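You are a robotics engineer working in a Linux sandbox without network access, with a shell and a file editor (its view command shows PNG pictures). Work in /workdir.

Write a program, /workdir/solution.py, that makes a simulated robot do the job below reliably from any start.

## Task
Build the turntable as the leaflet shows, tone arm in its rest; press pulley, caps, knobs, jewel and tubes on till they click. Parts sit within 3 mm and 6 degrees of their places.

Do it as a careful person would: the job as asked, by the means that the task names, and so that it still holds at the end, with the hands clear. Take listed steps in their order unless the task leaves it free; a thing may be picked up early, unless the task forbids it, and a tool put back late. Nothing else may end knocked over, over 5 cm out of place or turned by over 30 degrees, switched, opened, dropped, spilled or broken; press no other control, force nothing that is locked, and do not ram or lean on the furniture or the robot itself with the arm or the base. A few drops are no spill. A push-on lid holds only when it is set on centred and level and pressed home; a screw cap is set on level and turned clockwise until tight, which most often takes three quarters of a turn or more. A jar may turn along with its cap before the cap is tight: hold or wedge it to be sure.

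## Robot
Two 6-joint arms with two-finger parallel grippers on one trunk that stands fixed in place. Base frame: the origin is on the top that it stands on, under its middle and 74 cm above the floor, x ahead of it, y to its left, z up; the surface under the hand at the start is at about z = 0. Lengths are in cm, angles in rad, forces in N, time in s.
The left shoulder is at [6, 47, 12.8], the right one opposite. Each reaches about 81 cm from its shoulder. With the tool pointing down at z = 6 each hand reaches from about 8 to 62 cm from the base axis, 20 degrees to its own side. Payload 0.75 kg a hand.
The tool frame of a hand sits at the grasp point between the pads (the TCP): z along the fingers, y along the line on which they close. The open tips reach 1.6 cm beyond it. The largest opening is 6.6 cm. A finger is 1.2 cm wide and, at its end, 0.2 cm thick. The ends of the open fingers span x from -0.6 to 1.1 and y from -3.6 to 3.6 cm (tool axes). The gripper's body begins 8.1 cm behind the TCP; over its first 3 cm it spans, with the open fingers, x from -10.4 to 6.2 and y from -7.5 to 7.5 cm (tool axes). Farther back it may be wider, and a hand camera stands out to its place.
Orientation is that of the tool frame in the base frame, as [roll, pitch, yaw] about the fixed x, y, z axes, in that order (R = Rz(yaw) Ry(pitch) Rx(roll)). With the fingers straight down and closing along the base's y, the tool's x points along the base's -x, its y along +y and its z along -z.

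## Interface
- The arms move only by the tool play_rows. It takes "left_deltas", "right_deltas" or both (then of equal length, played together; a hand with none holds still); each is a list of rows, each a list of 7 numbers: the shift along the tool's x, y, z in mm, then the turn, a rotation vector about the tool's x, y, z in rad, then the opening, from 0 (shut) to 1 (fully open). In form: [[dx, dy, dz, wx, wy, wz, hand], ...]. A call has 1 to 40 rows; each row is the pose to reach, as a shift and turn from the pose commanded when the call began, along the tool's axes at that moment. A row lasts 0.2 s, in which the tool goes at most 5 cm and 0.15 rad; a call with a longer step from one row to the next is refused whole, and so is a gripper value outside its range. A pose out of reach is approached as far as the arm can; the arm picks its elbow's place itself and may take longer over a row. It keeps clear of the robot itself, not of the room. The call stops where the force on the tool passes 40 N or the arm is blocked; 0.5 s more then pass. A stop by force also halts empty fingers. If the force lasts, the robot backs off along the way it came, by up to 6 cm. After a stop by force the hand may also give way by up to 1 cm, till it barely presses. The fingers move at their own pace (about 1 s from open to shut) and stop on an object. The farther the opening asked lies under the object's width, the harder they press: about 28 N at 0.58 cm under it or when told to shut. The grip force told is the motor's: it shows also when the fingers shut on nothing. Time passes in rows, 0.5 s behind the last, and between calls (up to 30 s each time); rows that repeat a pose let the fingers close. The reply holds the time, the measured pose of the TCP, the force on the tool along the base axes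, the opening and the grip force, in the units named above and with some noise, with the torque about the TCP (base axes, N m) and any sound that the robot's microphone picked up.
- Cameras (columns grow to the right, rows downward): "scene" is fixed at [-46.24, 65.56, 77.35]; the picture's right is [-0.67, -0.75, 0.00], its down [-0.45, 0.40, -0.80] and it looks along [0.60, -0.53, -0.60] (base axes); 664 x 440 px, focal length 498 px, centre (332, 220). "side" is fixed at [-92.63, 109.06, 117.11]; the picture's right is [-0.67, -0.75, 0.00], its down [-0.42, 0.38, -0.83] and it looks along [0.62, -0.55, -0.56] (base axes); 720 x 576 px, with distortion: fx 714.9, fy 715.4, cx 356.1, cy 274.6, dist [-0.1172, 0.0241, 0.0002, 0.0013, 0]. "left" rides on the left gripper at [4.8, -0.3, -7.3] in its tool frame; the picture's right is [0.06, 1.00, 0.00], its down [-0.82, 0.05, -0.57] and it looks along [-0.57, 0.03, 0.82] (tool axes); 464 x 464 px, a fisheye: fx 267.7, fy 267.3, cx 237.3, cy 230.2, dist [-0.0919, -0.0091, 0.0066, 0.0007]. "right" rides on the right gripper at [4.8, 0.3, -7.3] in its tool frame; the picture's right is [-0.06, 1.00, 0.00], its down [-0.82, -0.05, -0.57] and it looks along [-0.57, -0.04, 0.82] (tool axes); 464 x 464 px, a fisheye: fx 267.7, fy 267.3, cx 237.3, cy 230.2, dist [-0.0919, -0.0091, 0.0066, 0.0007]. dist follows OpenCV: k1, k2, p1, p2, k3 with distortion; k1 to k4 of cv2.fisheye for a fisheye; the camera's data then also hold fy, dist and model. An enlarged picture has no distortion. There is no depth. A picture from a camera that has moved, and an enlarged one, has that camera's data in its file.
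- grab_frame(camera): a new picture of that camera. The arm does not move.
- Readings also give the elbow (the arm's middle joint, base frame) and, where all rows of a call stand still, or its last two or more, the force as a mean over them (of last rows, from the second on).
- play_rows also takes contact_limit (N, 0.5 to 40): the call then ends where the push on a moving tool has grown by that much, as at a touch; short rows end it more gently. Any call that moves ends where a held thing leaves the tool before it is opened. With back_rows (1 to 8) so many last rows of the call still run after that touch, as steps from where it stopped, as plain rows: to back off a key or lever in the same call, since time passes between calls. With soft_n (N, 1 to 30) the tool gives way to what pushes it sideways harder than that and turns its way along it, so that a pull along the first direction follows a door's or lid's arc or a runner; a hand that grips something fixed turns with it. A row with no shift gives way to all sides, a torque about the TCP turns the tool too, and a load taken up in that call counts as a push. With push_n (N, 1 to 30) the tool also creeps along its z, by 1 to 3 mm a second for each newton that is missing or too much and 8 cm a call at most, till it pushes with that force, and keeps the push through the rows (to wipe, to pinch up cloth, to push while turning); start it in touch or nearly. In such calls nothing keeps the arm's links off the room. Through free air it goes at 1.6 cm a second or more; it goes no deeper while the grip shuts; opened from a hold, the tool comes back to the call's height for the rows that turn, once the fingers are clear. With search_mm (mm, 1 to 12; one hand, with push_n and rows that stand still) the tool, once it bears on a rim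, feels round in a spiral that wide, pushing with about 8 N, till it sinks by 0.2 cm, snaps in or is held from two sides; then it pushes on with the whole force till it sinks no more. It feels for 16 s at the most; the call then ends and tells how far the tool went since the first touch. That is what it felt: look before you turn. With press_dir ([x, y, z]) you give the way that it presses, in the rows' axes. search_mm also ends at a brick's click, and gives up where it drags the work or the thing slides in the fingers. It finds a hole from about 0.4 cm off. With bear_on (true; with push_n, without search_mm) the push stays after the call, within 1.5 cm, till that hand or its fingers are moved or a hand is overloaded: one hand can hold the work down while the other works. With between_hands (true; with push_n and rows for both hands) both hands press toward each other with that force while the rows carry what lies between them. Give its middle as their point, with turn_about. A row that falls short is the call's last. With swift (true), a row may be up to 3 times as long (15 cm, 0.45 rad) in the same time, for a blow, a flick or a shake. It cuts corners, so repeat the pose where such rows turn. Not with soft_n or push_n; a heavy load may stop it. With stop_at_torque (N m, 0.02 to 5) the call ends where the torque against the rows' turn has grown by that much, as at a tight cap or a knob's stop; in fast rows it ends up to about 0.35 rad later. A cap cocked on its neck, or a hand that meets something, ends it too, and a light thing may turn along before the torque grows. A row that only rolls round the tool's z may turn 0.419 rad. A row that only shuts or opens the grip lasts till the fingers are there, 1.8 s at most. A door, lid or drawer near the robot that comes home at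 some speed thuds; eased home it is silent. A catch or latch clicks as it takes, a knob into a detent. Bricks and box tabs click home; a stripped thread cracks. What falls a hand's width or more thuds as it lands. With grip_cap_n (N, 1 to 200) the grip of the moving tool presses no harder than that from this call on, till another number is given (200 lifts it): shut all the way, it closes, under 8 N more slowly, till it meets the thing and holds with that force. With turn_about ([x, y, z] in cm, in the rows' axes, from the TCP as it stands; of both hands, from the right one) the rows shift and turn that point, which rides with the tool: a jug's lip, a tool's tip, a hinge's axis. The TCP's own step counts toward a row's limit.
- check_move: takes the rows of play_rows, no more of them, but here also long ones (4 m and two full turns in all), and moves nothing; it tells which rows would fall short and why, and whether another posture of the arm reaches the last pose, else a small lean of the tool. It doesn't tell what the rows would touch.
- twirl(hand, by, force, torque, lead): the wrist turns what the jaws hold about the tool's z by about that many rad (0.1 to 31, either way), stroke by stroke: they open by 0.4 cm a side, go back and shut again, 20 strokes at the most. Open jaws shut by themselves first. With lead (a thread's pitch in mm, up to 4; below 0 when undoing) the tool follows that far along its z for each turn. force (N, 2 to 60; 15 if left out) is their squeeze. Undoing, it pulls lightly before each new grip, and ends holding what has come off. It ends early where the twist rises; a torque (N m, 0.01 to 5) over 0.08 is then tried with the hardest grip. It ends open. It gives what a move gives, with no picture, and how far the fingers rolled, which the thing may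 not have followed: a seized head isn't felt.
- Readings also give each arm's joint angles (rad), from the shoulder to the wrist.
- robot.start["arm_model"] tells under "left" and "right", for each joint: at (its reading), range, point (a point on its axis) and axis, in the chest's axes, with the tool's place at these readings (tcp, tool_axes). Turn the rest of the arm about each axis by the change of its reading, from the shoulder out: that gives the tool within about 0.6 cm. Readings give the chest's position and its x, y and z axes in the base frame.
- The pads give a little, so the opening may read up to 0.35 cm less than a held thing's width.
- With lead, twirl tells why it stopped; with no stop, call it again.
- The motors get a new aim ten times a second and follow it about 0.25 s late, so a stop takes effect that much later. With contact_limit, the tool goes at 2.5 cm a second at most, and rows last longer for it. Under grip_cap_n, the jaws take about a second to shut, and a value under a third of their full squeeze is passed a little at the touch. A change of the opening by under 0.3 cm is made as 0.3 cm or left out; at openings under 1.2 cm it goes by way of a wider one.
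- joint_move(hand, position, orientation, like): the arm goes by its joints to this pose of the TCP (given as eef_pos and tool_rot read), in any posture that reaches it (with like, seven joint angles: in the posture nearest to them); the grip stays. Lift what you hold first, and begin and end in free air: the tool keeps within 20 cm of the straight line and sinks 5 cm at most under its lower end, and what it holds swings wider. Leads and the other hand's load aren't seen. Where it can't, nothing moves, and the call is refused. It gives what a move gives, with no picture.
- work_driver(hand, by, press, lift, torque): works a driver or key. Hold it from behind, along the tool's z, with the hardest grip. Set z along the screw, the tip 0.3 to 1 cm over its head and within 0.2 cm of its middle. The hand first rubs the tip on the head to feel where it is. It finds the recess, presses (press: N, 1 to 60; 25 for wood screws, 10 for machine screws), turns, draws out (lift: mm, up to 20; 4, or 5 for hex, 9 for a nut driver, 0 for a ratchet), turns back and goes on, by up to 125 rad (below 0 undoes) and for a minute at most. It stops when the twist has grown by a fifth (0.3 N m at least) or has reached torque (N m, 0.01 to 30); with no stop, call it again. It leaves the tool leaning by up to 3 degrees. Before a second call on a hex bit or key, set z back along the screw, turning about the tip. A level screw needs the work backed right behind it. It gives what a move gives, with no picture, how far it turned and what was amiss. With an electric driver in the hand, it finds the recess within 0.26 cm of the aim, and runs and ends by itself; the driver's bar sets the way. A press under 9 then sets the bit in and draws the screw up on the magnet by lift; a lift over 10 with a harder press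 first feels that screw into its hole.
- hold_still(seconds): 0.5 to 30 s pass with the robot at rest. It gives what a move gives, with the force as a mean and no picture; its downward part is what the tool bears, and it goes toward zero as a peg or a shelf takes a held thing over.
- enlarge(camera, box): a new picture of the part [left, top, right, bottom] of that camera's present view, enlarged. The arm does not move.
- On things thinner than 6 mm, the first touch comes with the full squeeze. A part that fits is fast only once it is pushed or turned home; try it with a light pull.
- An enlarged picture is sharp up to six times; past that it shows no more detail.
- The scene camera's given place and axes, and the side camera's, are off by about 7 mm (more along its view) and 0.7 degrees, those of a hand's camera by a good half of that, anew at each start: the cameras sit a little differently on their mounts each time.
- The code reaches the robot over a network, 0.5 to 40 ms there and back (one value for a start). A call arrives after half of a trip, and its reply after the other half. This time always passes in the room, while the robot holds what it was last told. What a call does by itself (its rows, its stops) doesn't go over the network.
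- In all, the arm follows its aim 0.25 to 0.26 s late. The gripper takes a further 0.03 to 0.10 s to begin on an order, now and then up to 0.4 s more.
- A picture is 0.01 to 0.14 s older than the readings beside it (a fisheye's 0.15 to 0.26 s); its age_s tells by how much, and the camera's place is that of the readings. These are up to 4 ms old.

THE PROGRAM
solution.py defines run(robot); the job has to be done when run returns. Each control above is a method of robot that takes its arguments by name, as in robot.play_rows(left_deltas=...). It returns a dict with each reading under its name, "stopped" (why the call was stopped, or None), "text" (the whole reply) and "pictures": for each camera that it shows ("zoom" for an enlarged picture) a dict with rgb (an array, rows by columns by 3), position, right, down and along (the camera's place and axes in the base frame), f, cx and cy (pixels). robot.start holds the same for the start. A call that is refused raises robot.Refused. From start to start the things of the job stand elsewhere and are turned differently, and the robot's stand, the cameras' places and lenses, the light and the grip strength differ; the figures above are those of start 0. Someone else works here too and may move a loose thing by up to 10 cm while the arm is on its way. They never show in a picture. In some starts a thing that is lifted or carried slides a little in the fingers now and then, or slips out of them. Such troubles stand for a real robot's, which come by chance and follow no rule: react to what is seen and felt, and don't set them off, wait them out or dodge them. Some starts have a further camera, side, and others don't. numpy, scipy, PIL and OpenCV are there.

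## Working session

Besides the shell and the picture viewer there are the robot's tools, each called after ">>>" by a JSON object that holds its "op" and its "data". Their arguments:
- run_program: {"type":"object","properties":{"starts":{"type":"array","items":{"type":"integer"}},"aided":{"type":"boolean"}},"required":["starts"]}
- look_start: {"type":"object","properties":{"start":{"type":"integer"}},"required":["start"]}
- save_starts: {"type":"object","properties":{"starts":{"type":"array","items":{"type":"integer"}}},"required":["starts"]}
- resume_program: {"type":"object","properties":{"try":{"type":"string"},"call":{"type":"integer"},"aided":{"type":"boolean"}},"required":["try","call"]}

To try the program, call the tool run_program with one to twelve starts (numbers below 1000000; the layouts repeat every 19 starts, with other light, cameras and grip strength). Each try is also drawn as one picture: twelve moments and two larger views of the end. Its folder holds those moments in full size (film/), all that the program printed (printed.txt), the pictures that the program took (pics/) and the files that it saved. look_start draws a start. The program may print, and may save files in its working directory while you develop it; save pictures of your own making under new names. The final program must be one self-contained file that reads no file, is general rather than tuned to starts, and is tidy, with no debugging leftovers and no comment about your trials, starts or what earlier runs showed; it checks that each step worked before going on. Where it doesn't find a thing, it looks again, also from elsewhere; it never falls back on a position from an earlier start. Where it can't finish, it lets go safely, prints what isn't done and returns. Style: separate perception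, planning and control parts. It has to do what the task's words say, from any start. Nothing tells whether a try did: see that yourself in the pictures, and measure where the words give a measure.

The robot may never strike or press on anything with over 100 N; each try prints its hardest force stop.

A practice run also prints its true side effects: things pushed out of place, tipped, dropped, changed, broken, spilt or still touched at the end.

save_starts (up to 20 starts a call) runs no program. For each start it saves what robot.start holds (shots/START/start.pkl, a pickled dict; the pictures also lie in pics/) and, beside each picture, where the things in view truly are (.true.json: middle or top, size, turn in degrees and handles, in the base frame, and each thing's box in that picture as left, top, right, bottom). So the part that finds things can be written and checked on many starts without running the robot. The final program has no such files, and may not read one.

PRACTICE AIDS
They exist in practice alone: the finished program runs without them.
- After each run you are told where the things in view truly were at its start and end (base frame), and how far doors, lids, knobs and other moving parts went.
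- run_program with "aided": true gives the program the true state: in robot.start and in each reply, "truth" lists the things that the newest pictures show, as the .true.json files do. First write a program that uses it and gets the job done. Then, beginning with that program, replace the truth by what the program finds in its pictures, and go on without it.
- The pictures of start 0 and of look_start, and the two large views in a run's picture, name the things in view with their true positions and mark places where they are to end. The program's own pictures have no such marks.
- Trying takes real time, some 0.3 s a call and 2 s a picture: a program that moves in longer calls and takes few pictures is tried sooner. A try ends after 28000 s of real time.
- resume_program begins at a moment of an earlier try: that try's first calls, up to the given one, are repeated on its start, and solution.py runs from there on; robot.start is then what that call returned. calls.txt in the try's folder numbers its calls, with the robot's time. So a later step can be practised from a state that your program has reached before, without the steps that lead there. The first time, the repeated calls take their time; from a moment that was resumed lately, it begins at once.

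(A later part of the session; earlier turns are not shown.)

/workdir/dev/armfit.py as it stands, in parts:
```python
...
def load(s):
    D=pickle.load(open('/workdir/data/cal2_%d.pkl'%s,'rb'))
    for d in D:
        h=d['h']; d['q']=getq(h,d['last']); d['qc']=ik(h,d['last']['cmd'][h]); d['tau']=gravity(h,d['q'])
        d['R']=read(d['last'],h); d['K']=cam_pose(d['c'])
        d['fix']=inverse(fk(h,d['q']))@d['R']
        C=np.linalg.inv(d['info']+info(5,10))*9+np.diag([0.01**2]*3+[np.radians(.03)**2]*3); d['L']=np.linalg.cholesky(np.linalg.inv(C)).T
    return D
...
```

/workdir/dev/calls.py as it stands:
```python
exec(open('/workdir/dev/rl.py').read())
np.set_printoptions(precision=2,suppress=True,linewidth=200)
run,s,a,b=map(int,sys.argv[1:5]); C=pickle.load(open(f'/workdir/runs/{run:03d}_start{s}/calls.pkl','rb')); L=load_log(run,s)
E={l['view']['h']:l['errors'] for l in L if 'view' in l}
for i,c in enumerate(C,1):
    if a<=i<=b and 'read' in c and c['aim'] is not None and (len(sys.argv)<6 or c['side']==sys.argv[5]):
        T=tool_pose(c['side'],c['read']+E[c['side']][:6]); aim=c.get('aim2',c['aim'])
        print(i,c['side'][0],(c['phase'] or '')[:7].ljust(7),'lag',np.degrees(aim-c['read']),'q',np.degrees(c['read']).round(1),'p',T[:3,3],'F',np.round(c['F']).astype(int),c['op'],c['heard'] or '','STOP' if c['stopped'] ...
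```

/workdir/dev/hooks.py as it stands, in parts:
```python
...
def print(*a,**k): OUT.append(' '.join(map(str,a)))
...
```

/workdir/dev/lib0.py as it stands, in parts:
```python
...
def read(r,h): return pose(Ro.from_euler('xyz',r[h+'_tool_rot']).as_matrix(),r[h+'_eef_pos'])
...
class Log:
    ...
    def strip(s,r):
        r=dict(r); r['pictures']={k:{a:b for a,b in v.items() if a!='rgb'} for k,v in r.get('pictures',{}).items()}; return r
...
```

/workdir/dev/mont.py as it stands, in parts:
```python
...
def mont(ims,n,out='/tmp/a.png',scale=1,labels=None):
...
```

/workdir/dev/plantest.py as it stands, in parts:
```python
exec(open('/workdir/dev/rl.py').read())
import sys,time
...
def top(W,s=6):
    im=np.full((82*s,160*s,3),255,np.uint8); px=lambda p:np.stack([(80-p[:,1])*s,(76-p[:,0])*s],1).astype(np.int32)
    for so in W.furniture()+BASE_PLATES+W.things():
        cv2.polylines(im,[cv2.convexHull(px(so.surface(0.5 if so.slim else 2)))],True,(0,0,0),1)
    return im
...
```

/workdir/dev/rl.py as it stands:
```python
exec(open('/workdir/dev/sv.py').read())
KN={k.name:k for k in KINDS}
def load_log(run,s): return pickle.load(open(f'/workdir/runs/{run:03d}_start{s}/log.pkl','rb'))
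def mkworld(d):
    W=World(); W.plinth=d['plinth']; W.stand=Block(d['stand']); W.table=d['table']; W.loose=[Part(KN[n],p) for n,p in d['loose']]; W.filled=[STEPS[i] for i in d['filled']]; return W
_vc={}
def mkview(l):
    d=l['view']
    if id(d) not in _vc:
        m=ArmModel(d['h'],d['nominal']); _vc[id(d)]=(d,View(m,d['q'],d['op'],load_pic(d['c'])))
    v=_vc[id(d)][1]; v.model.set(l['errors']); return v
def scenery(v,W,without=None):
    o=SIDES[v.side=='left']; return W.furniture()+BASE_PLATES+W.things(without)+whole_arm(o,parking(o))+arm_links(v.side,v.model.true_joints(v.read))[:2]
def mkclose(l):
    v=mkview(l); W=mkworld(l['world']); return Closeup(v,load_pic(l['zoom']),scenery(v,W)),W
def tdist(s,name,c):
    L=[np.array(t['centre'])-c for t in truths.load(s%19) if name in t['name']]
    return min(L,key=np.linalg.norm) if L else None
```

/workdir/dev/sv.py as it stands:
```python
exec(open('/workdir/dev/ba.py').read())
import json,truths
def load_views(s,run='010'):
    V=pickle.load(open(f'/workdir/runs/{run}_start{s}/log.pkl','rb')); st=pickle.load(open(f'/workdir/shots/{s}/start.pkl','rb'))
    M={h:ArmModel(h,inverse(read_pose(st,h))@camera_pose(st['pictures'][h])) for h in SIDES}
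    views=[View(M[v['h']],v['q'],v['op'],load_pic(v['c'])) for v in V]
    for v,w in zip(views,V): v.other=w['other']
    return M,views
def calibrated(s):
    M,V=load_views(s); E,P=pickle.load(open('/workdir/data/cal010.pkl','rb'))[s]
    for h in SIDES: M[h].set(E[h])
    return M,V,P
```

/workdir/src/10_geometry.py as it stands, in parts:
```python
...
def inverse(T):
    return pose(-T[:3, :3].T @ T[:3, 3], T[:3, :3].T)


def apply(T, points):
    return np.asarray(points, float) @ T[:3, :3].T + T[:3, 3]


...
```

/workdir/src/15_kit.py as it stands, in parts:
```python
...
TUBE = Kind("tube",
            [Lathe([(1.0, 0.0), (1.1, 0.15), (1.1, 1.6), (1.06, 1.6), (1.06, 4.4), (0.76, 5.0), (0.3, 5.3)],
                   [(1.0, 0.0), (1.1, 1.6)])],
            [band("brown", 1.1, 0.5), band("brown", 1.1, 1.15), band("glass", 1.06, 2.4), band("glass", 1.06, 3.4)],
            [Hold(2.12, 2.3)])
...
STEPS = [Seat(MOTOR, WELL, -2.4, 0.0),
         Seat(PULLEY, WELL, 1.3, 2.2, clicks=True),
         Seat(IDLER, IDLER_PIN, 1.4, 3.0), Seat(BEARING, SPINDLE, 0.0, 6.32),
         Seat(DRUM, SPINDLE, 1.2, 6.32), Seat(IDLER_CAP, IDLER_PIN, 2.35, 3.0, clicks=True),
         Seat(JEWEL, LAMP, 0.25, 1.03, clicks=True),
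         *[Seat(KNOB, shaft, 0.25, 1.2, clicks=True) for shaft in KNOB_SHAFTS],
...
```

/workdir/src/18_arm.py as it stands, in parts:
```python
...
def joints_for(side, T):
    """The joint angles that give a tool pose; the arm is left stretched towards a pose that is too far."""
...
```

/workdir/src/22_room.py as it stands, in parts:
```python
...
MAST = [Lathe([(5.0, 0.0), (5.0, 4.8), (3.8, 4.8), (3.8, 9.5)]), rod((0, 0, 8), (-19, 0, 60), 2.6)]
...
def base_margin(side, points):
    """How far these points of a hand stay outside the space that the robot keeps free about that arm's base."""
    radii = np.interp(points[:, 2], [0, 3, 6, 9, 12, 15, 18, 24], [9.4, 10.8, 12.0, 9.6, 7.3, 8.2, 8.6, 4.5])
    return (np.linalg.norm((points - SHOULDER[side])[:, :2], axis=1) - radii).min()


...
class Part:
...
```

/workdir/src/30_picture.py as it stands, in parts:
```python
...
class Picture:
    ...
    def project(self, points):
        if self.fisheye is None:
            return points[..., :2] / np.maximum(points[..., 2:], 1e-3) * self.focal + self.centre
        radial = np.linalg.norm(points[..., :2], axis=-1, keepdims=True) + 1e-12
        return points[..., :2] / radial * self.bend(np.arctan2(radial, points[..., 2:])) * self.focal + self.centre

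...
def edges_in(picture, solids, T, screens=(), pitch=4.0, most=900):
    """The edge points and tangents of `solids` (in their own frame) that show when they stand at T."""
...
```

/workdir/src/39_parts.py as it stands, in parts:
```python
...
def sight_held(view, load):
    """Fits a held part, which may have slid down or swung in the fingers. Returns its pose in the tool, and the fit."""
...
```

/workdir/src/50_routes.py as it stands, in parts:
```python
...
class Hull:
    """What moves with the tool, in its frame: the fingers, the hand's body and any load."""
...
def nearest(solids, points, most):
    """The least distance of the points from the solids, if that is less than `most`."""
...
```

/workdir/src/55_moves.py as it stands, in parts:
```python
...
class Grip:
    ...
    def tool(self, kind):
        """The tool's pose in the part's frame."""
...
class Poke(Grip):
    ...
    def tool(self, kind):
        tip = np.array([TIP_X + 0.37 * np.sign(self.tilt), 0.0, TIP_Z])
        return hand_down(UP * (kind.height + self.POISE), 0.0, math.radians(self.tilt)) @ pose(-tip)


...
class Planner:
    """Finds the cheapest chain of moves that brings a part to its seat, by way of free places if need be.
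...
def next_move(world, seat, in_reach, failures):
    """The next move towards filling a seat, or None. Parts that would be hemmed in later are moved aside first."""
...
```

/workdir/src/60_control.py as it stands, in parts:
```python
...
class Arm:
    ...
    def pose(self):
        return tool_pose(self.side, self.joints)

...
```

View /tmp/a.png

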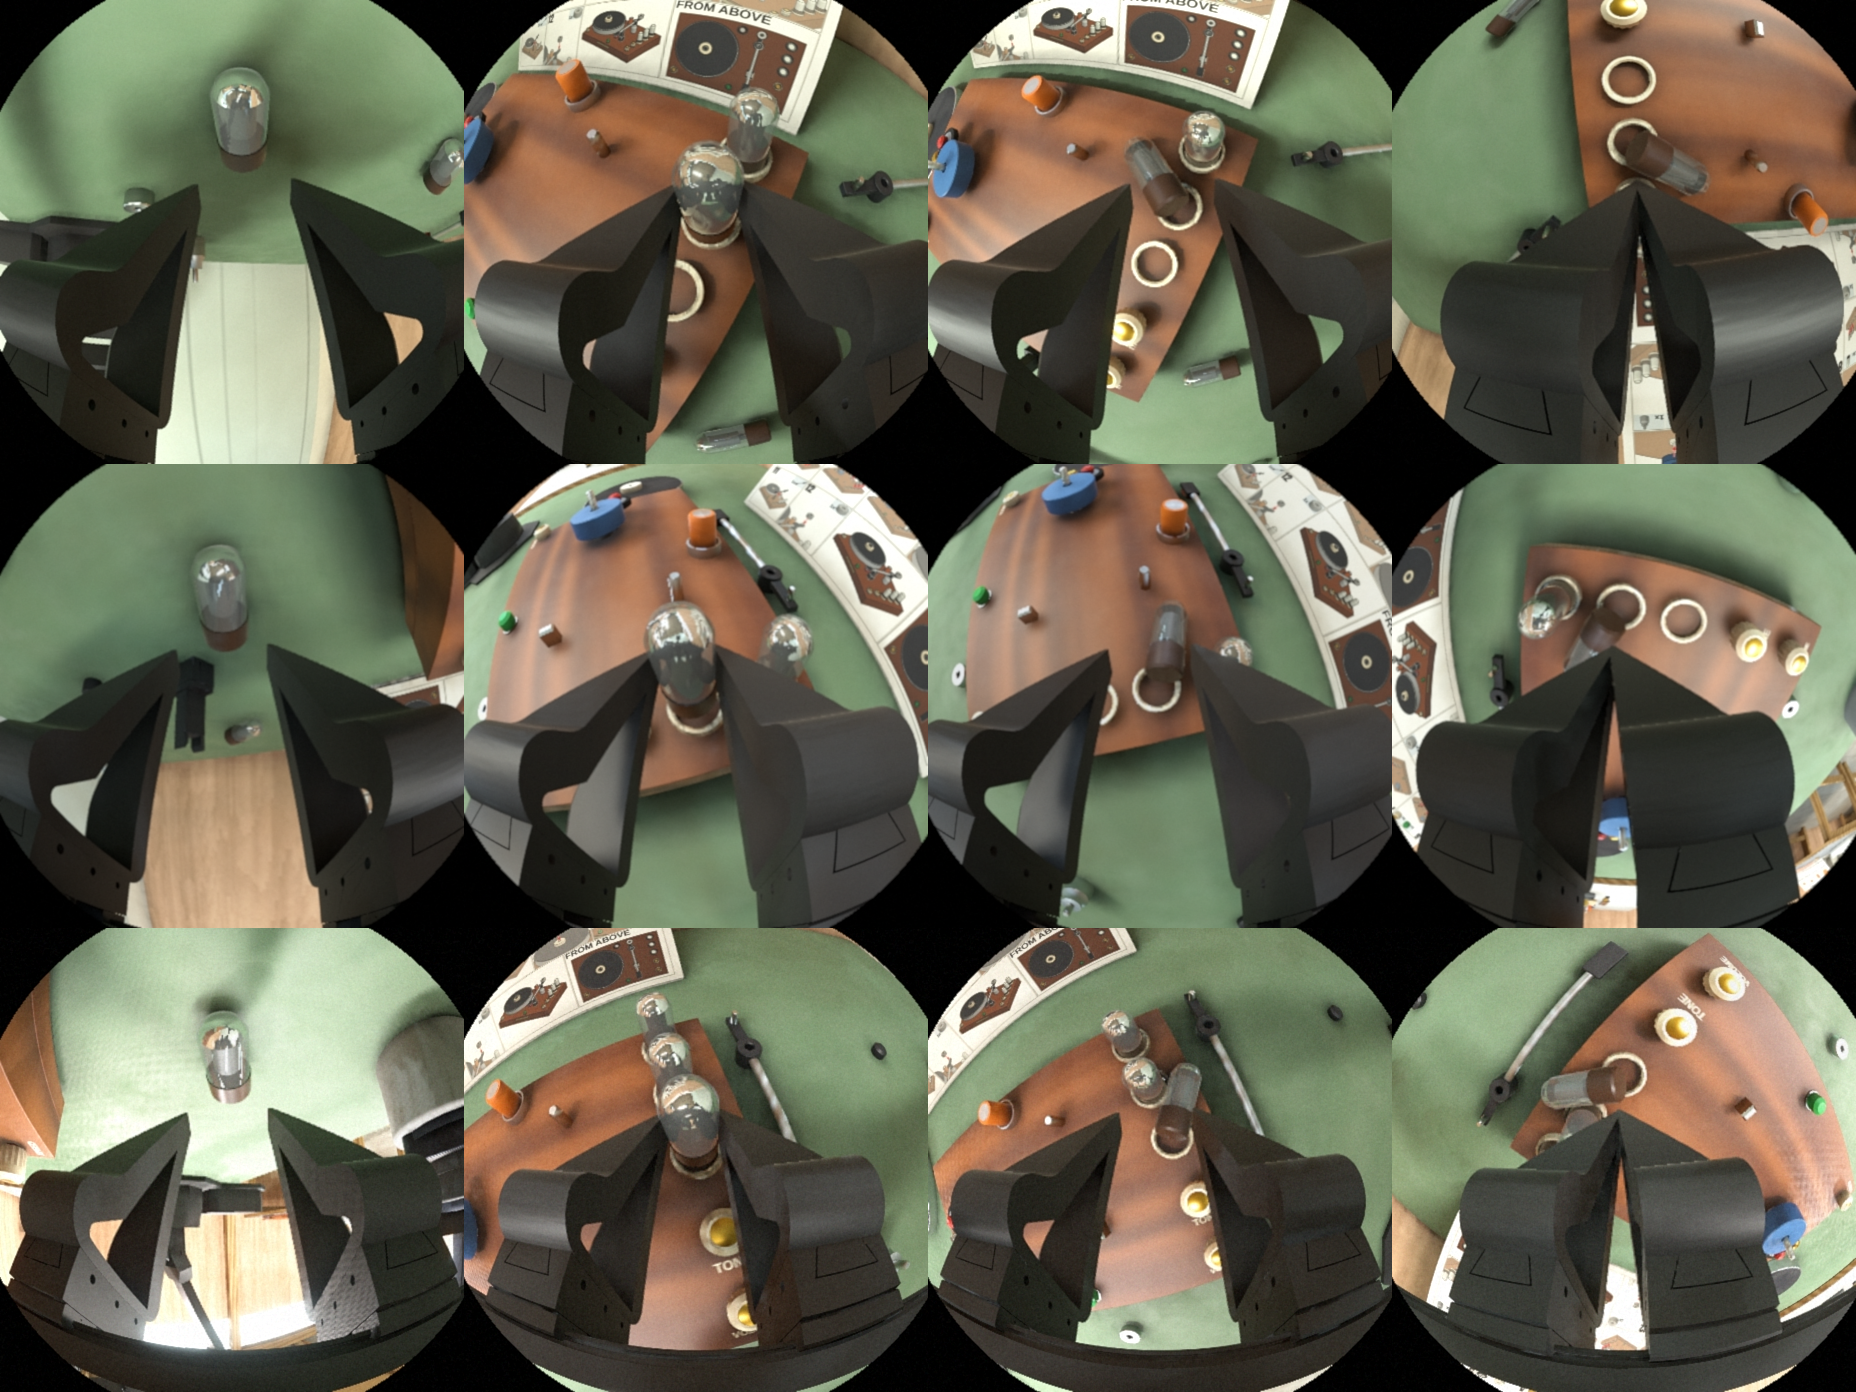

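```bash
cd /workdir && python3 - <<'E'
import pickle
C=pickle.load(open('runs/017_start9/calls.pkl','rb'))
for i,c in enumerate(C,1):
    if c.get('heard'): print(i,c['step'],c['phase'],c['heard'])
E
python3 dev/calls.py 17 9 205 236; grep -h "held" runs/01[57]_start*/dev.txt | python3 -c "
import sys,re,ast,numpy as np
n=0
for l in sys.stdin:
    a,b=[ast.literal_eval(x) for x in re.findall(r'\[.*?\]',l)[:2]]; n+=1
    if np.linalg.norm(a)>0.25 or np.linalg.norm(b)>3: print(l.strip())
print(n)"
```

```text
145 1 press_home snap
228 5 let_go snap
206 l pick    lag [ 0.34 -0.68 -0.36 -0.1   0.45  0.25] q [-10.1 -20.  102.7   2.   96.7  -4. ] p [30.75 43.21 26.95] F [ 5 -2  3] 6.19  
207 r pick    lag [-0.24 -0.38 -0.01  0.49 -0.17 -0.86] q [  8.   14.4 111.   -0.3  37.4 -11.7] p [ 49.66 -40.75   4.56] F [2 1 3] 2.61  
209 r pick    lag [ 0.16 -0.25  0.2   0.42 -0.6  -0.58] q [  8.   18.  111.1   0.6  33.8 -12.6] p [ 50.18 -40.58   2.15] F [-1 -1  8] 2.61  
210 r pick    lag [ 0.16 -0.21  0.32  0.49 -0.79 -0.58] q [  8.   18.  111.1   0.6  33.8 -12.6] p [ 50.18 -40.58   2.15] F [-1  0  8] 2.61  
211 r pick    lag [ 0.19 -0.09  0.22  0.45 -0.63 -0.48] q [  8.   17.9 111.4   0.7  33.4 -12.7] p [ 50.17 -40.59   2.14] F [-1  0 12] 2.59  
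212 r pick    lag [ 0.2  -0.01  0.22  0.45 -0.63 -0.48] q [  8.   17.9 111.4   0.7  33.4 -12.7] p [ 50.17 -40.59   2.14] F [ 0  0 11] 2.59  
213 r pick    lag [ 0.19  0.12  0.11  0.59 -0.43 -0.59] q [  8.   17.8 111.5   0.5  33.2 -12.6] p [ 50.17 -40.59   2.14] F [-1 -1 13] 2.59  
214 r pick    lag [0.96 0.07 0.08 0.15 0.02 0.06] q [  7.2  17.9 111.5   1.   32.8 -13.3] p [ 50.36 -41.11   2.15] F [ 0 -2  7] 1.3  
215 r pick    lag [0.96 0.06 0.07 0.15 0.04 0.06] q [  7.2  17.9 111.5   1.   32.8 -13.3] p [ 50.36 -41.11   2.14] F [ 1 -2  7] 1.3  
216 r insert  lag [-0.18 -2.01 -0.19  0.03 -0.1   0.38] q [ 86.1  45.7  45.6 -11.6  72.4  20.3] p [13.56 14.39 10.57] F [ 1 16  2] 1.3  
218 r insert  lag [-0.22 -0.67 -1.08  0.02 -0.06 -0.09] q [ 85.5  47.2  43.8 -11.3  73.3  19.2] p [14.02 14.56  9.96] F [ -2 -17  -3] 1.3  
219 r insert  lag [-0.17 -2.45 -0.67 -0.2  -0.38  0.47] q [ 85.5  47.2  43.4 -11.3  73.7  19.6] p [14.09 14.56 10.23] F [-1 -2 -4] 1.3  
220 r insert  lag [ 0.08 -2.09 -0.39 -0.06  0.14  0.02] q [ 85.5  46.6  44.3 -11.5  73.   20. ] p [14.14 14.55 10.38] F [ 2 16  0] 1.3  
221 r insert  lag [ 0.11 -0.72 -0.79 -0.04 -0.01 -0.39] q [ 85.5  47.1  43.6 -11.5  73.2  19.7] p [14.16 14.68 10.33] F [ 1 -1  2] 1.3  
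222 r insert  lag [ 0.13 -2.03 -0.47 -0.05  0.14 -0.31] q [ 85.5  46.6  44.2 -11.5  73.2  19.7] p [14.13 14.52 10.44] F [ 2 18  1] 1.3  
223 r slide_d lag [ 0.14 -0.35 -0.37 -0.09  0.07 -0.26] q [ 85.5  46.6  45.6 -11.5  71.5  19.6] p [14.09 14.59  9.78] F [0 2 3] 1.3  
224 r press_h lag [-0.03  0.13  0.13  0.24  0.87  0.27] q [ 85.4  46.9  45.2 -11.1  71.8  20. ] p [14.13 14.59  9.58] F [ 0 -6  5] 1.3  
225 r press_h lag [0.17 0.86 0.61 0.34 1.59 0.13] q [ 85.2  47.   45.6 -10.5  71.3  20.2] p [14.16 14.6   9.26] F [ 2 10 12] 1.28  
226 r press_h lag [0.2  1.62 1.4  0.69 1.69 0.1 ] q [ 85.1  47.   45.8 -10.5  71.2  20.3] p [14.18 14.58  9.19] F [ 2  6 16] 1.3  
227 r press_h lag [-0.02 -1.46 -0.44 -0.1  -0.09  0.03] q [ 85.1  47.1  45.6 -10.3  71.2  20.3] p [14.18 14.63  9.17] F [-1  0  0] 1.28  
228 r let_go  lag [-0.01 -1.48 -0.33 -0.14 -0.4   0.08] q [ 85.1  47.1  45.5 -10.3  71.5  20.2] p [14.18 14.56  9.17] F [ 0 -3 -1] 2.2 snap 
229 r let_go  lag [-0.04 -0.65 -1.96  0.22  0.58 -0.7 ] q [ 85.1  47.2  41.1 -10.2  76.3  20. ] p [14.16 14.45 11.33] F [ -1 -12  -3] 2.18  
231 r poke    lag [-0.28 -0.8   0.03  0.15  0.03 -0.31] q [  9.6 -19.2 101.7  -4.4 100.   -0.9] p [ 30.75 -43.2   27.15] F [6 2 4] 2.18  
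232 l poke    lag [-0.27 -0.09 -0.29  0.08  0.11 -0.04] q [-77.3   0.4 112.1   1.9  66.8  -9.5] p [14.18 14.12 11.46] F [ 0 -1  2] 0.0  
234 l poke    lag [-0.26 -0.36 -0.12  0.02 -0.12  0.07] q [-77.3   1.6 112.7   1.9  65.4  -9.6] p [14.2  14.04 10.44] F [0 1 1] 0.0  
235 l poke    lag [-0.22 -1.16 -0.14  0.01 -0.11 -0.06] q [-77.4   1.4 112.9   1.9  65.3  -9.5] p [14.14 14.07 10.45] F [ 2 -8 -1] 0.0  
236 l poke    lag [-0.23 -0.16 -0.2   0.06  0.12 -0.05] q [-77.4   1.9 113.7   1.9  63.8  -9.5] p [14.14 14.02  9.82] F [ 0 -1  4] 0.0  
held 0.49 [-0.17, -0.0, 0.3] [-0.0, 0.0, -0.0]
held 0.46 [-0.42, 0.02, -0.06] [0.0, -12.0, 0.0]
held 0.45 [-0.13, -0.01, 0.3] [0.0, -0.0, -0.0]Traceback (most recent call last):
  File "<string>", line 5, in <module>
    a,b=[ast.literal_eval(x) for x in re.findall(r'\[.*?\]',l)[:2]]; n+=1
    ^^^
ValueError: not enough values to unpack (expected 2, got 0)
```

```bash
cd /workdir && for f in runs/01[57]_start*/dev.txt; do awk -v f=$f '/^[0-9]+ /{name=$0} /^ move/{mv=$0} /^ held/{h=$0; split($0,a,/[][]/); split(a[2],p,","); split(a[4],r,","); if (p[1]^2+p[2]^2+p[3]^2>0.06 || r[1]^2+r[2]^2+r[3]^2>9) print substr(f,6,11), name, "|", substr(mv,7,28), "|", $0}' $f; done; grep -h -A4 "ly seat" runs/01[57]_start*/dev.txt | grep -E "move|held|press" | cut -c1-230
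```

```text
015_start0/ 0 motor call 63 | right 0 0 relay [22.13, -39. |  held 0.49 [-0.17, -0.0, 0.3] [-0.0, 0.0, -0.0]
015_start0/ 4 drive drum call 235 | left 0 0 seat [19.67, 49.17, |  held 0.46 [-0.42, 0.02, -0.06] [0.0, -12.0, 0.0]
015_start0/ 6 lamp jewel call 292 | right 0 20 seat [26.24, -35. |  held 0.45 [-0.13, -0.01, 0.3] [0.0, -0.0, -0.0]
015_start3/ 0 motor call 61 | left 0 12 seat [14.51, 11.95 |  held 0.59 [-0.04, -0.03, -0.24] [0.0, 0.0, -0.0]
015_start4/ 13 tube call 996 | right 0 -50 seat [34.04, -35 |  held 0.71 [0.22, -0.01, 0.32] [0.0, 13.0, 0.0]
015_start4/ 14 platter call 1040 | left 0 0 seat [48.27, 41.98, |  held 0.6 [-0.36, 0.03, -0.16] [-0.0, -2.0, -0.0]
017_start10 6 lamp jewel call 200 |  right 0 12 up seat [41.35,  |  held 0.54 [-0.22, -0.01, 0.31] [-0.0, -0.0, 0.0]
017_start10 7 knob call 216 |  right 0 0 up relay [30.19,  |  held 0.51 [-0.09, -0.02, 0.34] [0.0, 1.0, -0.0]
017_start10 12 tube call 352 |  right 0 -50 ly seat [13.66, |  held 0.84 [0.07, -0.01, 0.58] [-0.0, 14.0, -0.0]
017_start12 12 tube call 398 |  right 0 -58 ly seat [37.78, |  held 0.47 [-0.26, -0.03, 0.77] [-0.0, 12.0, -0.0]
017_start2/ 13 tube call 361 |  right 0 -50 ly seat [12.19, |  held 0.7 [0.26, -0.01, 0.33] [-0.0, 13.0, -0.0]
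 move  right 0 50 ly seat [43.98, -36.46, 1.09] cost 3.58 cpu 18
 held 0.46 [0.01, -0.0, 0.08] [0.0, 0.0, -0.0]
 press 1,1,3 (0,1,18)  1,4,14 (0,-27,12)  3,9,14 (2,-29,2) snap 0,0,-3 (0,-30,6)  CLICK
 move  right 0 -50 ly seat [13.66, -16.72, 1.08] cost 3.77 cpu 20
 held 0.84 [0.07, -0.01, 0.58] [-0.0, 14.0, -0.0]
 press 0,1,4 (-5,10,28)  4,4,13 (-8,8,18)  4,4,17 (-11,10,17)  4,4,19 (-14,12,16)  9,7,23 (-17,12,14)  10,11,26 (-33,1,-2)  11,11,29 (-50,-4,-6)  -1,-2,-1 (-55,-3,-3)  
 move  right 0 50 ly seat [30.51, -36.33, 1.08] cost 3.57 cpu 12
 held 0.49 [-0.01, -0.03, 0.04] [-0.0, -0.0, 0.0]
 press 1,2,5 (1,-4,15)  3,1,12 (-11,-5,-1) snap 0,0,0 (-14,-1,-2)  CLICK
 move  right 0 -58 ly seat [16.34, -2.34, 1.11] cost 3.79 cpu 13
 held 0.44 [0.03, -0.03, 0.02] [-0.0, -0.0, -0.0]
 press 1,0,3 (7,-7,43)  7,7,8 (-7,-13,6) snap 1,2,-1 (-10,-10,4)  CLICK
 move  right 0 58 ly seat [20.84, -16.61, 1.08] cost 4.19 cpu 13
 held 0.55 [-0.03, -0.02, 0.03] [0.0, 1.0, -0.0]
 press 1,1,10 (-8,-3,10)  7,2,27 (-18,9,-8) snap 0,4,0 (-20,14,-9)  CLICK
 move  right 0 50 ly seat [17.15, -24.47, 1.09] cost 3.57 cpu 16
 held 0.53 [0.01, -0.02, 0.02] [-0.0, 0.0, 0.0]
 press 0,1,2 (4,-6,28)  8,7,12 (0,-10,3) snap 1,0,0 (-4,-3,2)  CLICK
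 move  right 0 -58 ly seat [37.78, -14.72, 1.08] cost 3.78 cpu 15
 held 0.47 [-0.26, -0.03, 0.77] [-0.0, 12.0, -0.0]
 press 0,0,2 (0,-7,15)  2,6,9 (2,-26,-8)  1,6,20 (4,-27,-7)  6,9,22 (6,-27,-7)  6,9,26 (7,-35,-9)  4,8,30 (7,-49,-18)  5,8,34 (5,-53,-20)  1,0,0 (4,-50,-23)  
 move  right 0 -50 ly seat [54.93, -47.04, 1.1] cost 3.58 cpu 19
 held 0.43 [-0.1, -0.02, -0.04] [0.0, 0.0, 0.0]
 press 1,0,2 (-4,0,35)  -5,6,20 (7,-10,-8) snap 0,0,-3 (10,-9,-9)  CLICK
 move  right 0 50 ly seat [44.03, -55.02, 1.09] cost 3.59 cpu 13
 held 0.54 [0.01, -0.01, -0.02] [0.0, 1.0, -0.0]
   ! 342 press_home stopped in row 2 (right hand): the force on the tool passed its limit at 52 N (the reading None
 move  right 0 -50 ly seat [11.96, 6.11, 1.1] cost 3.57 cpu 1
 move  right 0 -50 ly seat [12.19, 6.32, 1.12] cost 3.57 cpu 1
 held 0.7 [0.26, -0.01, 0.33] [-0.0, 13.0, -0.0]
   ! 388 press_home stopped in row 2 (right hand): the force on the tool passed its limit at 48 N (the reading None
 move  right 0 50 ly seat [42.35, -35.25, 1.1] cost 3.57 cpu 20
 held 0.26 [-0.09, -0.04, 0.02] [-0.0, -0.0, 0.0]
 press 1,2,4 (-15,-10,25)  4,7,12 (-20,-7,12) snap 0,0,-1 (-20,-6,13)  CLICK
 move  right 0 50 ly seat [-1.02, -11.52, 1.08] cost 3.58 cpu 19
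 held 0.45 [0.07, -0.04, 0.05] [-0.0, 0.0, 0.0]
 press 1,2,3 (1,5,15)  5,9,11 (-15,3,-3) snap 0,1,-2 (-17,1,-3)  CLICK
 move  right 0 -58 ly seat [24.84, -35.38, 1.08] cost 4.2 cpu 19
 held 0.37 [0.06, -0.04, 0.0] [-0.0, -0.0, -0.0]
 press 0,0,3 (8,-4,19)  9,10,21 (-16,3,-1) snap 0,2,-1 (-16,4,0)  CLICK
 move  right 0 50 ly seat [33.37, -46.68, 1.1] cost 3.56 cpu 24
 held 0.59 [0.03, -0.02, 0.05] [0.0, 1.0, -0.0]
 press 1,1,3 (1,9,34)  0,5,12 (2,-5,26)  6,9,15 (6,-16,9) snap 1,3,-3 (6,-16,10)  CLICK
 move  right 0 -42 ly seat [51.28, -18.22, 1.09] cost 3.59 cpu 26
 held 0.68 [0.02, 0.0, -0.0] [0.0, -0.0, 0.0]
 press 1,0,9 (2,-5,22)  7,4,21 (-16,17,7) snap -1,-6,-3 (-16,16,9)  CLICK
 move  right 0 -42 ly seat [11.99, 20.96, 1.09] cost 3.54 cpu 1
 held 0.65 [-0.09, 0.0, -0.08] [-0.0, 1.0, -0.0]
 press 0,0,2 (10,-2,25)  6,0,20 (-13,13,8) snap 0,1,-1 (-13,13,9)  CLICK
```

```bash
cd /workdir && cat > /tmp/t.py <<'E'
exec(open('/workdir/dev/rl.py').read())
def ov(l,held,s=4):
    v=mkview(l); kind=KN[l['load'][0]]
    im=cv2.resize(v.picture.rgb[...,::-1].astype(np.uint8),None,fx=s,fy=s,interpolation=cv2.INTER_CUBIC)
    if held is not None:
      T=inverse(v.model.camera)@held
      for u in v.picture.project(apply(T,edges_in(v.picture,kind.solids,T,[v.hand],pitch=2,most=3000)[0])):
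        x,y=np.round((u+.5)*s-.5).astype(int); im[y:y+2,x:x+2]=(255,0,255)
    return im[125*s:275*s,175*s:295*s]
ims=[]
for r,s,st in ((17,10,12),(17,12,12),(17,2,13),(17,2,11)):
    l=[l for l in load_log(r,s) if l['what']=='look' and l['step']==st and l['phase']=='insert'][0]
    load=Part(TUBE,l['load'][1]); held,f=sight_held(mkview(l),load); print(f.support,f.count)
    ims+=[ov(l,None),ov(l,load.pose),ov(l,held)]
mont(ims,6,scale=.65)
E
python3 /tmp/t.py
```

```text
0.835614307547997 71
0.46626416664078957 73
0.7029937903363257 57
0.4261094449756242 69
```

View /tmp/a.png

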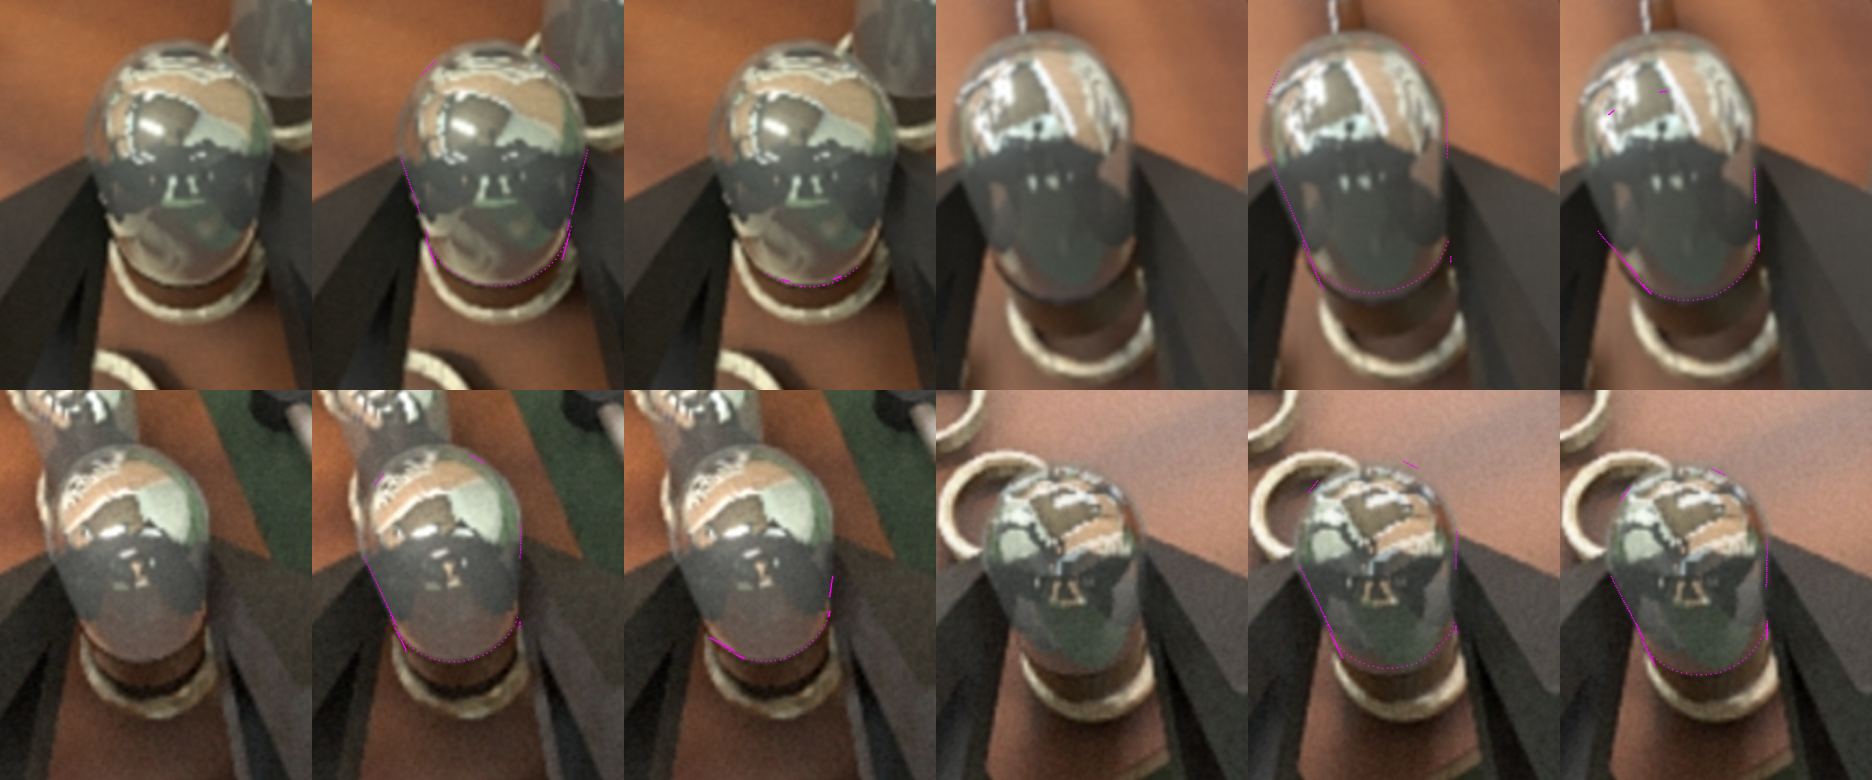

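```bash
cd /workdir && python3 - <<'E'
import pickle
C=pickle.load(open('runs/017_start5/calls.pkl','rb'))
for i,c in enumerate(C,1):
    if c['name']=='check_move': print(i,c['text'][:420].replace('\n',' | '))
E
cat dev/plantest.py; cat dev/cm.py | head -50
```

```text
59 left hand would fall short: row 21 (row 21: the arm would meet the robot's body; short by 5.5 cm and 0.0 rad; no clear posture reaches the last pose from here; it does with the tool turned by [0.087, -0.244, -0.07] rad about the base axes)
60 left hand would fall short: row 21 (row 21: the arm would meet the robot's body; short by 5.9 cm and 0.0 rad; no clear posture reaches the last pose from here; it does with the tool turned by [-0.017, 0.244, 0.07] rad about the base axes)
61 left hand would fall short: row 21 (row 21: the arm would meet the robot's body; short by 5.8 cm and 0.0 rad; no clear posture reaches the last pose from here)
62 left hand would fall short: row 21 (row 21: the arm would meet the robot's body; short by 5.3 cm and 0.0 rad; another posture of the arm reaches the last pose)
63 left hand would fall short: row 21 (row 21: the arm would meet the robot's body; short by 5.7 cm and 0.0 rad; another posture of the arm reaches the last pose)
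64 left hand would fall short: row 21 (row 21: the arm would meet the robot's body; short by 5.6 cm and 0.0 rad; no clear posture reaches the last pose from here)
65 left hand would fall short: row 21 (row 21: the arm would meet the robot's body; short by 2.1 cm and 0.0 rad; no clear posture reaches the last pose from here; it does with the tool turned by [0.227, -0.087, -0.105] rad about the base axes)
66 left hand would fall short: row 21 (row 21: the arm would meet the robot's body; short by 5.5 cm and 0.0 rad; no clear posture reaches the last pose from here; it does with the tool turned by [-0.017, 0.227, 0.14] rad about the base axes)
67 left hand would fall short: row 21 (row 21: the arm would meet the robot's body; short by 5.4 cm and 0.0 rad; no clear posture reaches the last pose from here; it does with the tool turned by [0.262, -0.367, -0.279] rad about the base axes)
68 every row is in reach
69 every row is in reach
70 every row is in reach
71 right hand would fall short: row 21 (row 21: the arm would meet the robot's body; short by 3.2 cm and 0.0 rad; no clear posture reaches the last pose from here; it does with the tool turned by [0.122, 0.227, -0.052] rad about the base axes)
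72 right hand would fall short: row 21 (row 21: the arm would meet the robot's body; short by 3.2 cm and 0.0 rad; no clear posture reaches the last pose from here; it does with the tool turned by [-0.14, 0.227, 0.035] rad about the base axes)
73 right hand would fall short: row 21 (row 21: the arm would meet the robot's body; short by 3.2 cm and 0.0 rad; no clear posture reaches the last pose from here; it does with the tool turned by [0.175, 0.192, -0.052] rad about the base axes)
74 right hand would fall short: row 21 (row 21: the arm would meet the robot's body; short by 2.5 cm and 0.0 rad; no clear posture reaches the last pose from here; it does with the tool turned by [-0.192, 0.175, 0.035] rad about the base axes)
75 every row is in reach
76 right hand would fall short: row 21 (row 21: the arm would meet the robot's body; short by 2.8 cm and 0.0 rad; no clear posture reaches the last pose from here; it does with the tool turned by [-0.14, 0.209, 0.052] rad about the base axes)
77 every row is in reach
78 every row is in reach
exec(open('/workdir/dev/rl.py').read())
import sys,time
def plan_all(W,verbose=True):
    for seat in STEPS:
        if seat in W.filled: continue
        t=time.time(); out=[]
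        for _ in range(8):
            m=next_move(W,seat,lambda *a:True,collections.Counter())
            if not m: print('NONE',seat.kind.name,[p.centre.round(1) for p in W.loose if p.kind is seat.kind]); break
            out.append(('' if m.part.kind is seat.kind else '['+m.part.kind.name+']')+f'{m.grip.side[0]}{m.grip.tilt}{"*"*bool(m.grip.hold.along)}({m.cost:.1f})')
            W.loose.remove(m.part)
            if m.seat: break
            W.loose.append(Part(m.part.kind,m.place@inverse(m.pick)@m.part.pose)); out[-1]+=str(W.loose[-1].centre.round())
        W.filled.append(seat)
        if verbose: print(seat.kind.name[:9],'>'.join(out),f'{time.time()-t:.0f}s',end=' | ')
    print()
def top(W,s=6):
    im=np.full((82*s,160*s,3),255,np.uint8); px=lambda p:np.stack([(80-p[:,1])*s,(76-p[:,0])*s],1).astype(np.int32)
    for so in W.furniture()+BASE_PLATES+W.things():
        cv2.polylines(im,[cv2.convexHull(px(so.surface(0.5 if so.slim else 2)))],True,(0,0,0),1)
    return im
if __name__=='__main__' and len(sys.argv)>2:
    for s in map(int,sys.argv[2:]):
        W=mkworld([l for l in load_log(int(sys.argv[1]),s) if l['what']=='step'][0]['world']); W.table=(W.table[0],(W.table[1][0],max(68,W.table[1][1]))); cv2.imwrite(f'/tmp/top{s}.png',top(W)); print(s,W.plinth[:2,3],np.degrees(yaw_of(W.plinth))); plan_all(W)
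exec(open('/workdir/dev/rl.py').read())
import re
D=pickle.load(open('/workdir/runs/016_start5/cm.pkl','rb'))
for i,d in enumerate(D):
    t=d['text']; d['ok']='every row' in t; d['hit']='short: row 4 (row 4: the arm would meet' in t; d['T']=tool_pose(d['side'],d['q']); d['mast']=i>=900
    if d['hit']:
        d['short']=float(re.search(r'short by ([\d.]+) cm',t)[1]); F=tool_pose(d['side'],d['qf']); u=unit(F[:3,3]-d['T'][:3,3]); d['B']=shifted(d['T'],u*d['short'])
D=[d for d in D if d['ok'] or d['hit']]
```

```bash
cd /workdir && cat > /tmp/t.py <<'E'
exec(open('/workdir/dev/plantest.py').read().split("if __name__")[0])
np.set_printoptions(precision=2,suppress=True,linewidth=200)
C=pickle.load(open('runs/017_start5/calls.pkl','rb')); A=[("reaches the last pose" not in c['text']) for c in C if c['name']=='check_move']
W=mkworld([l for l in load_log(17,5) if l['what']=='step'][0]['world']); cv2.imwrite('/tmp/a.png',top(W)); ans={}
def in_reach(side,tool,opening):
    q, hull = joints_for(side, tool), Hull(opening)
    bm=base_margin(side, apply(tool, hull.guarded)); mm=nearest(MAST, apply(tool, hull.points), 2.0)
    if (q[2] < 2.72 and bm > 2.5 and mm >= 2.0): return True
    key = side, *np.round(q, 3), opening
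    if key not in ans:
        ans[key]=A.pop(0) if A else False; print(side,tool[:3,3],np.degrees(q).round(),'bm',round(bm,2),'mast',round(mm,2),ans[key])
    return ans[key]
oc=Planner.cheapest_chain
def cc(self,*a):
    r=oc(self,*a); print(' chain',self.kind.name,r and [(l.grip.side,l.grip.tilt,round(l.cost,1),l.end.pose[:3,3]) for l in r]); return r
Planner.cheapest_chain=cc
print(next_move(W,STEPS[0],in_reach,collections.Counter()))
E
python3 /tmp/t.py
```

```text
left [ 8.78 34.24  4.17] [-77. -22. 152.  -0.  62.  -2.] bm 0.4 mast 2.0 False
left [ 8.63 34.22  4.17] [-81. -23. 152.   2.  62.   8.] bm -0.02 mast 2.0 False
left [ 8.93 34.3   4.17] [-73. -23. 152.  -3.  62. -11.] bm -0.34 mast 2.0 False
left [ 8.83 34.08  4.07] [-77. -15. 148.  -1.  67.  -1.] bm 0.92 mast 2.0 False
left [ 8.63 34.06  4.07] [-82. -15. 148.   3.  67.   6.] bm 0.51 mast 2.0 False
left [ 9.01 34.16  4.07] [-71. -15. 148.  -4.  67.  -9.] bm 0.19 mast 2.0 False
left [ 8.87 33.91  3.92] [-77.  -6. 143.  -1.  73.  -1.] bm 1.17 mast 2.0 False
left [ 8.63 33.88  3.92] [-84.  -6. 143.   3.  73.   5.] bm 0.81 mast 2.0 False
left [ 9.1  34.    3.92] [-70.  -6. 143.  -5.  72.  -7.] bm 0.61 mast 2.0 False
right [ 30.78 -37.49   2.11] [ 58.   6. 156. -88.  54. 158.] bm 2.38 mast 2.0 True
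right [ 20.47 -43.29   1.97] [ 14. -24. 158.  -0.  46.  -1.] bm 0.18 mast 2.0 True
right [ 21.22 -55.12   1.8 ] [-28. -18. 154.  -0.  45.   2.] bm 2.28 mast 2.0 True
right [ 20.91 -55.     1.92] [-15. -17. 154. -16.  48. 116.] bm -0.09 mast 2.0 False
right [ 20.95 -54.91   1.92] [ -41.  -15.  152.   14.   49. -126.] bm 0.07 mast 2.0 False
right [ 20.9  -55.     1.92] [-16. -15. 152. -14.  50. 129.] bm 0.15 mast 2.0 False
right [ 20.93 -54.91   1.92] [ -39.  -14.  151.   12.   51. -137.] bm 0.73 mast 2.0 False
right [ 20.92 -54.91   1.92] [ -37.  -12.  149.    9.   53. -148.] bm 1.55 mast 2.0 True
right [ 20.9  -55.09   1.97] [ -48.  -11.  150.   21.   54. -137.] bm 0.61 mast 2.0 False
right [ 20.93 -55.09   1.97] [ -45.   -9.  148.   17.   57. -146.] bm 1.76 mast 2.0 True
right [ 20.84 -55.31   1.98] [ -56.   -4.  147.   26.   60. -148.] bm 1.29 mast 2.0 True
 chain motor [('left', -20, np.float64(2.0), array([43.87, -1.41,  2.2 ]))]
 chain motor [('left', -12, np.float64(2.1), array([43.87, -1.41,  2.2 ]))]
 chain motor [('left', -30, np.float64(2.6), array([43.87, -1.41,  2.2 ]))]
 chain motor None
None
```

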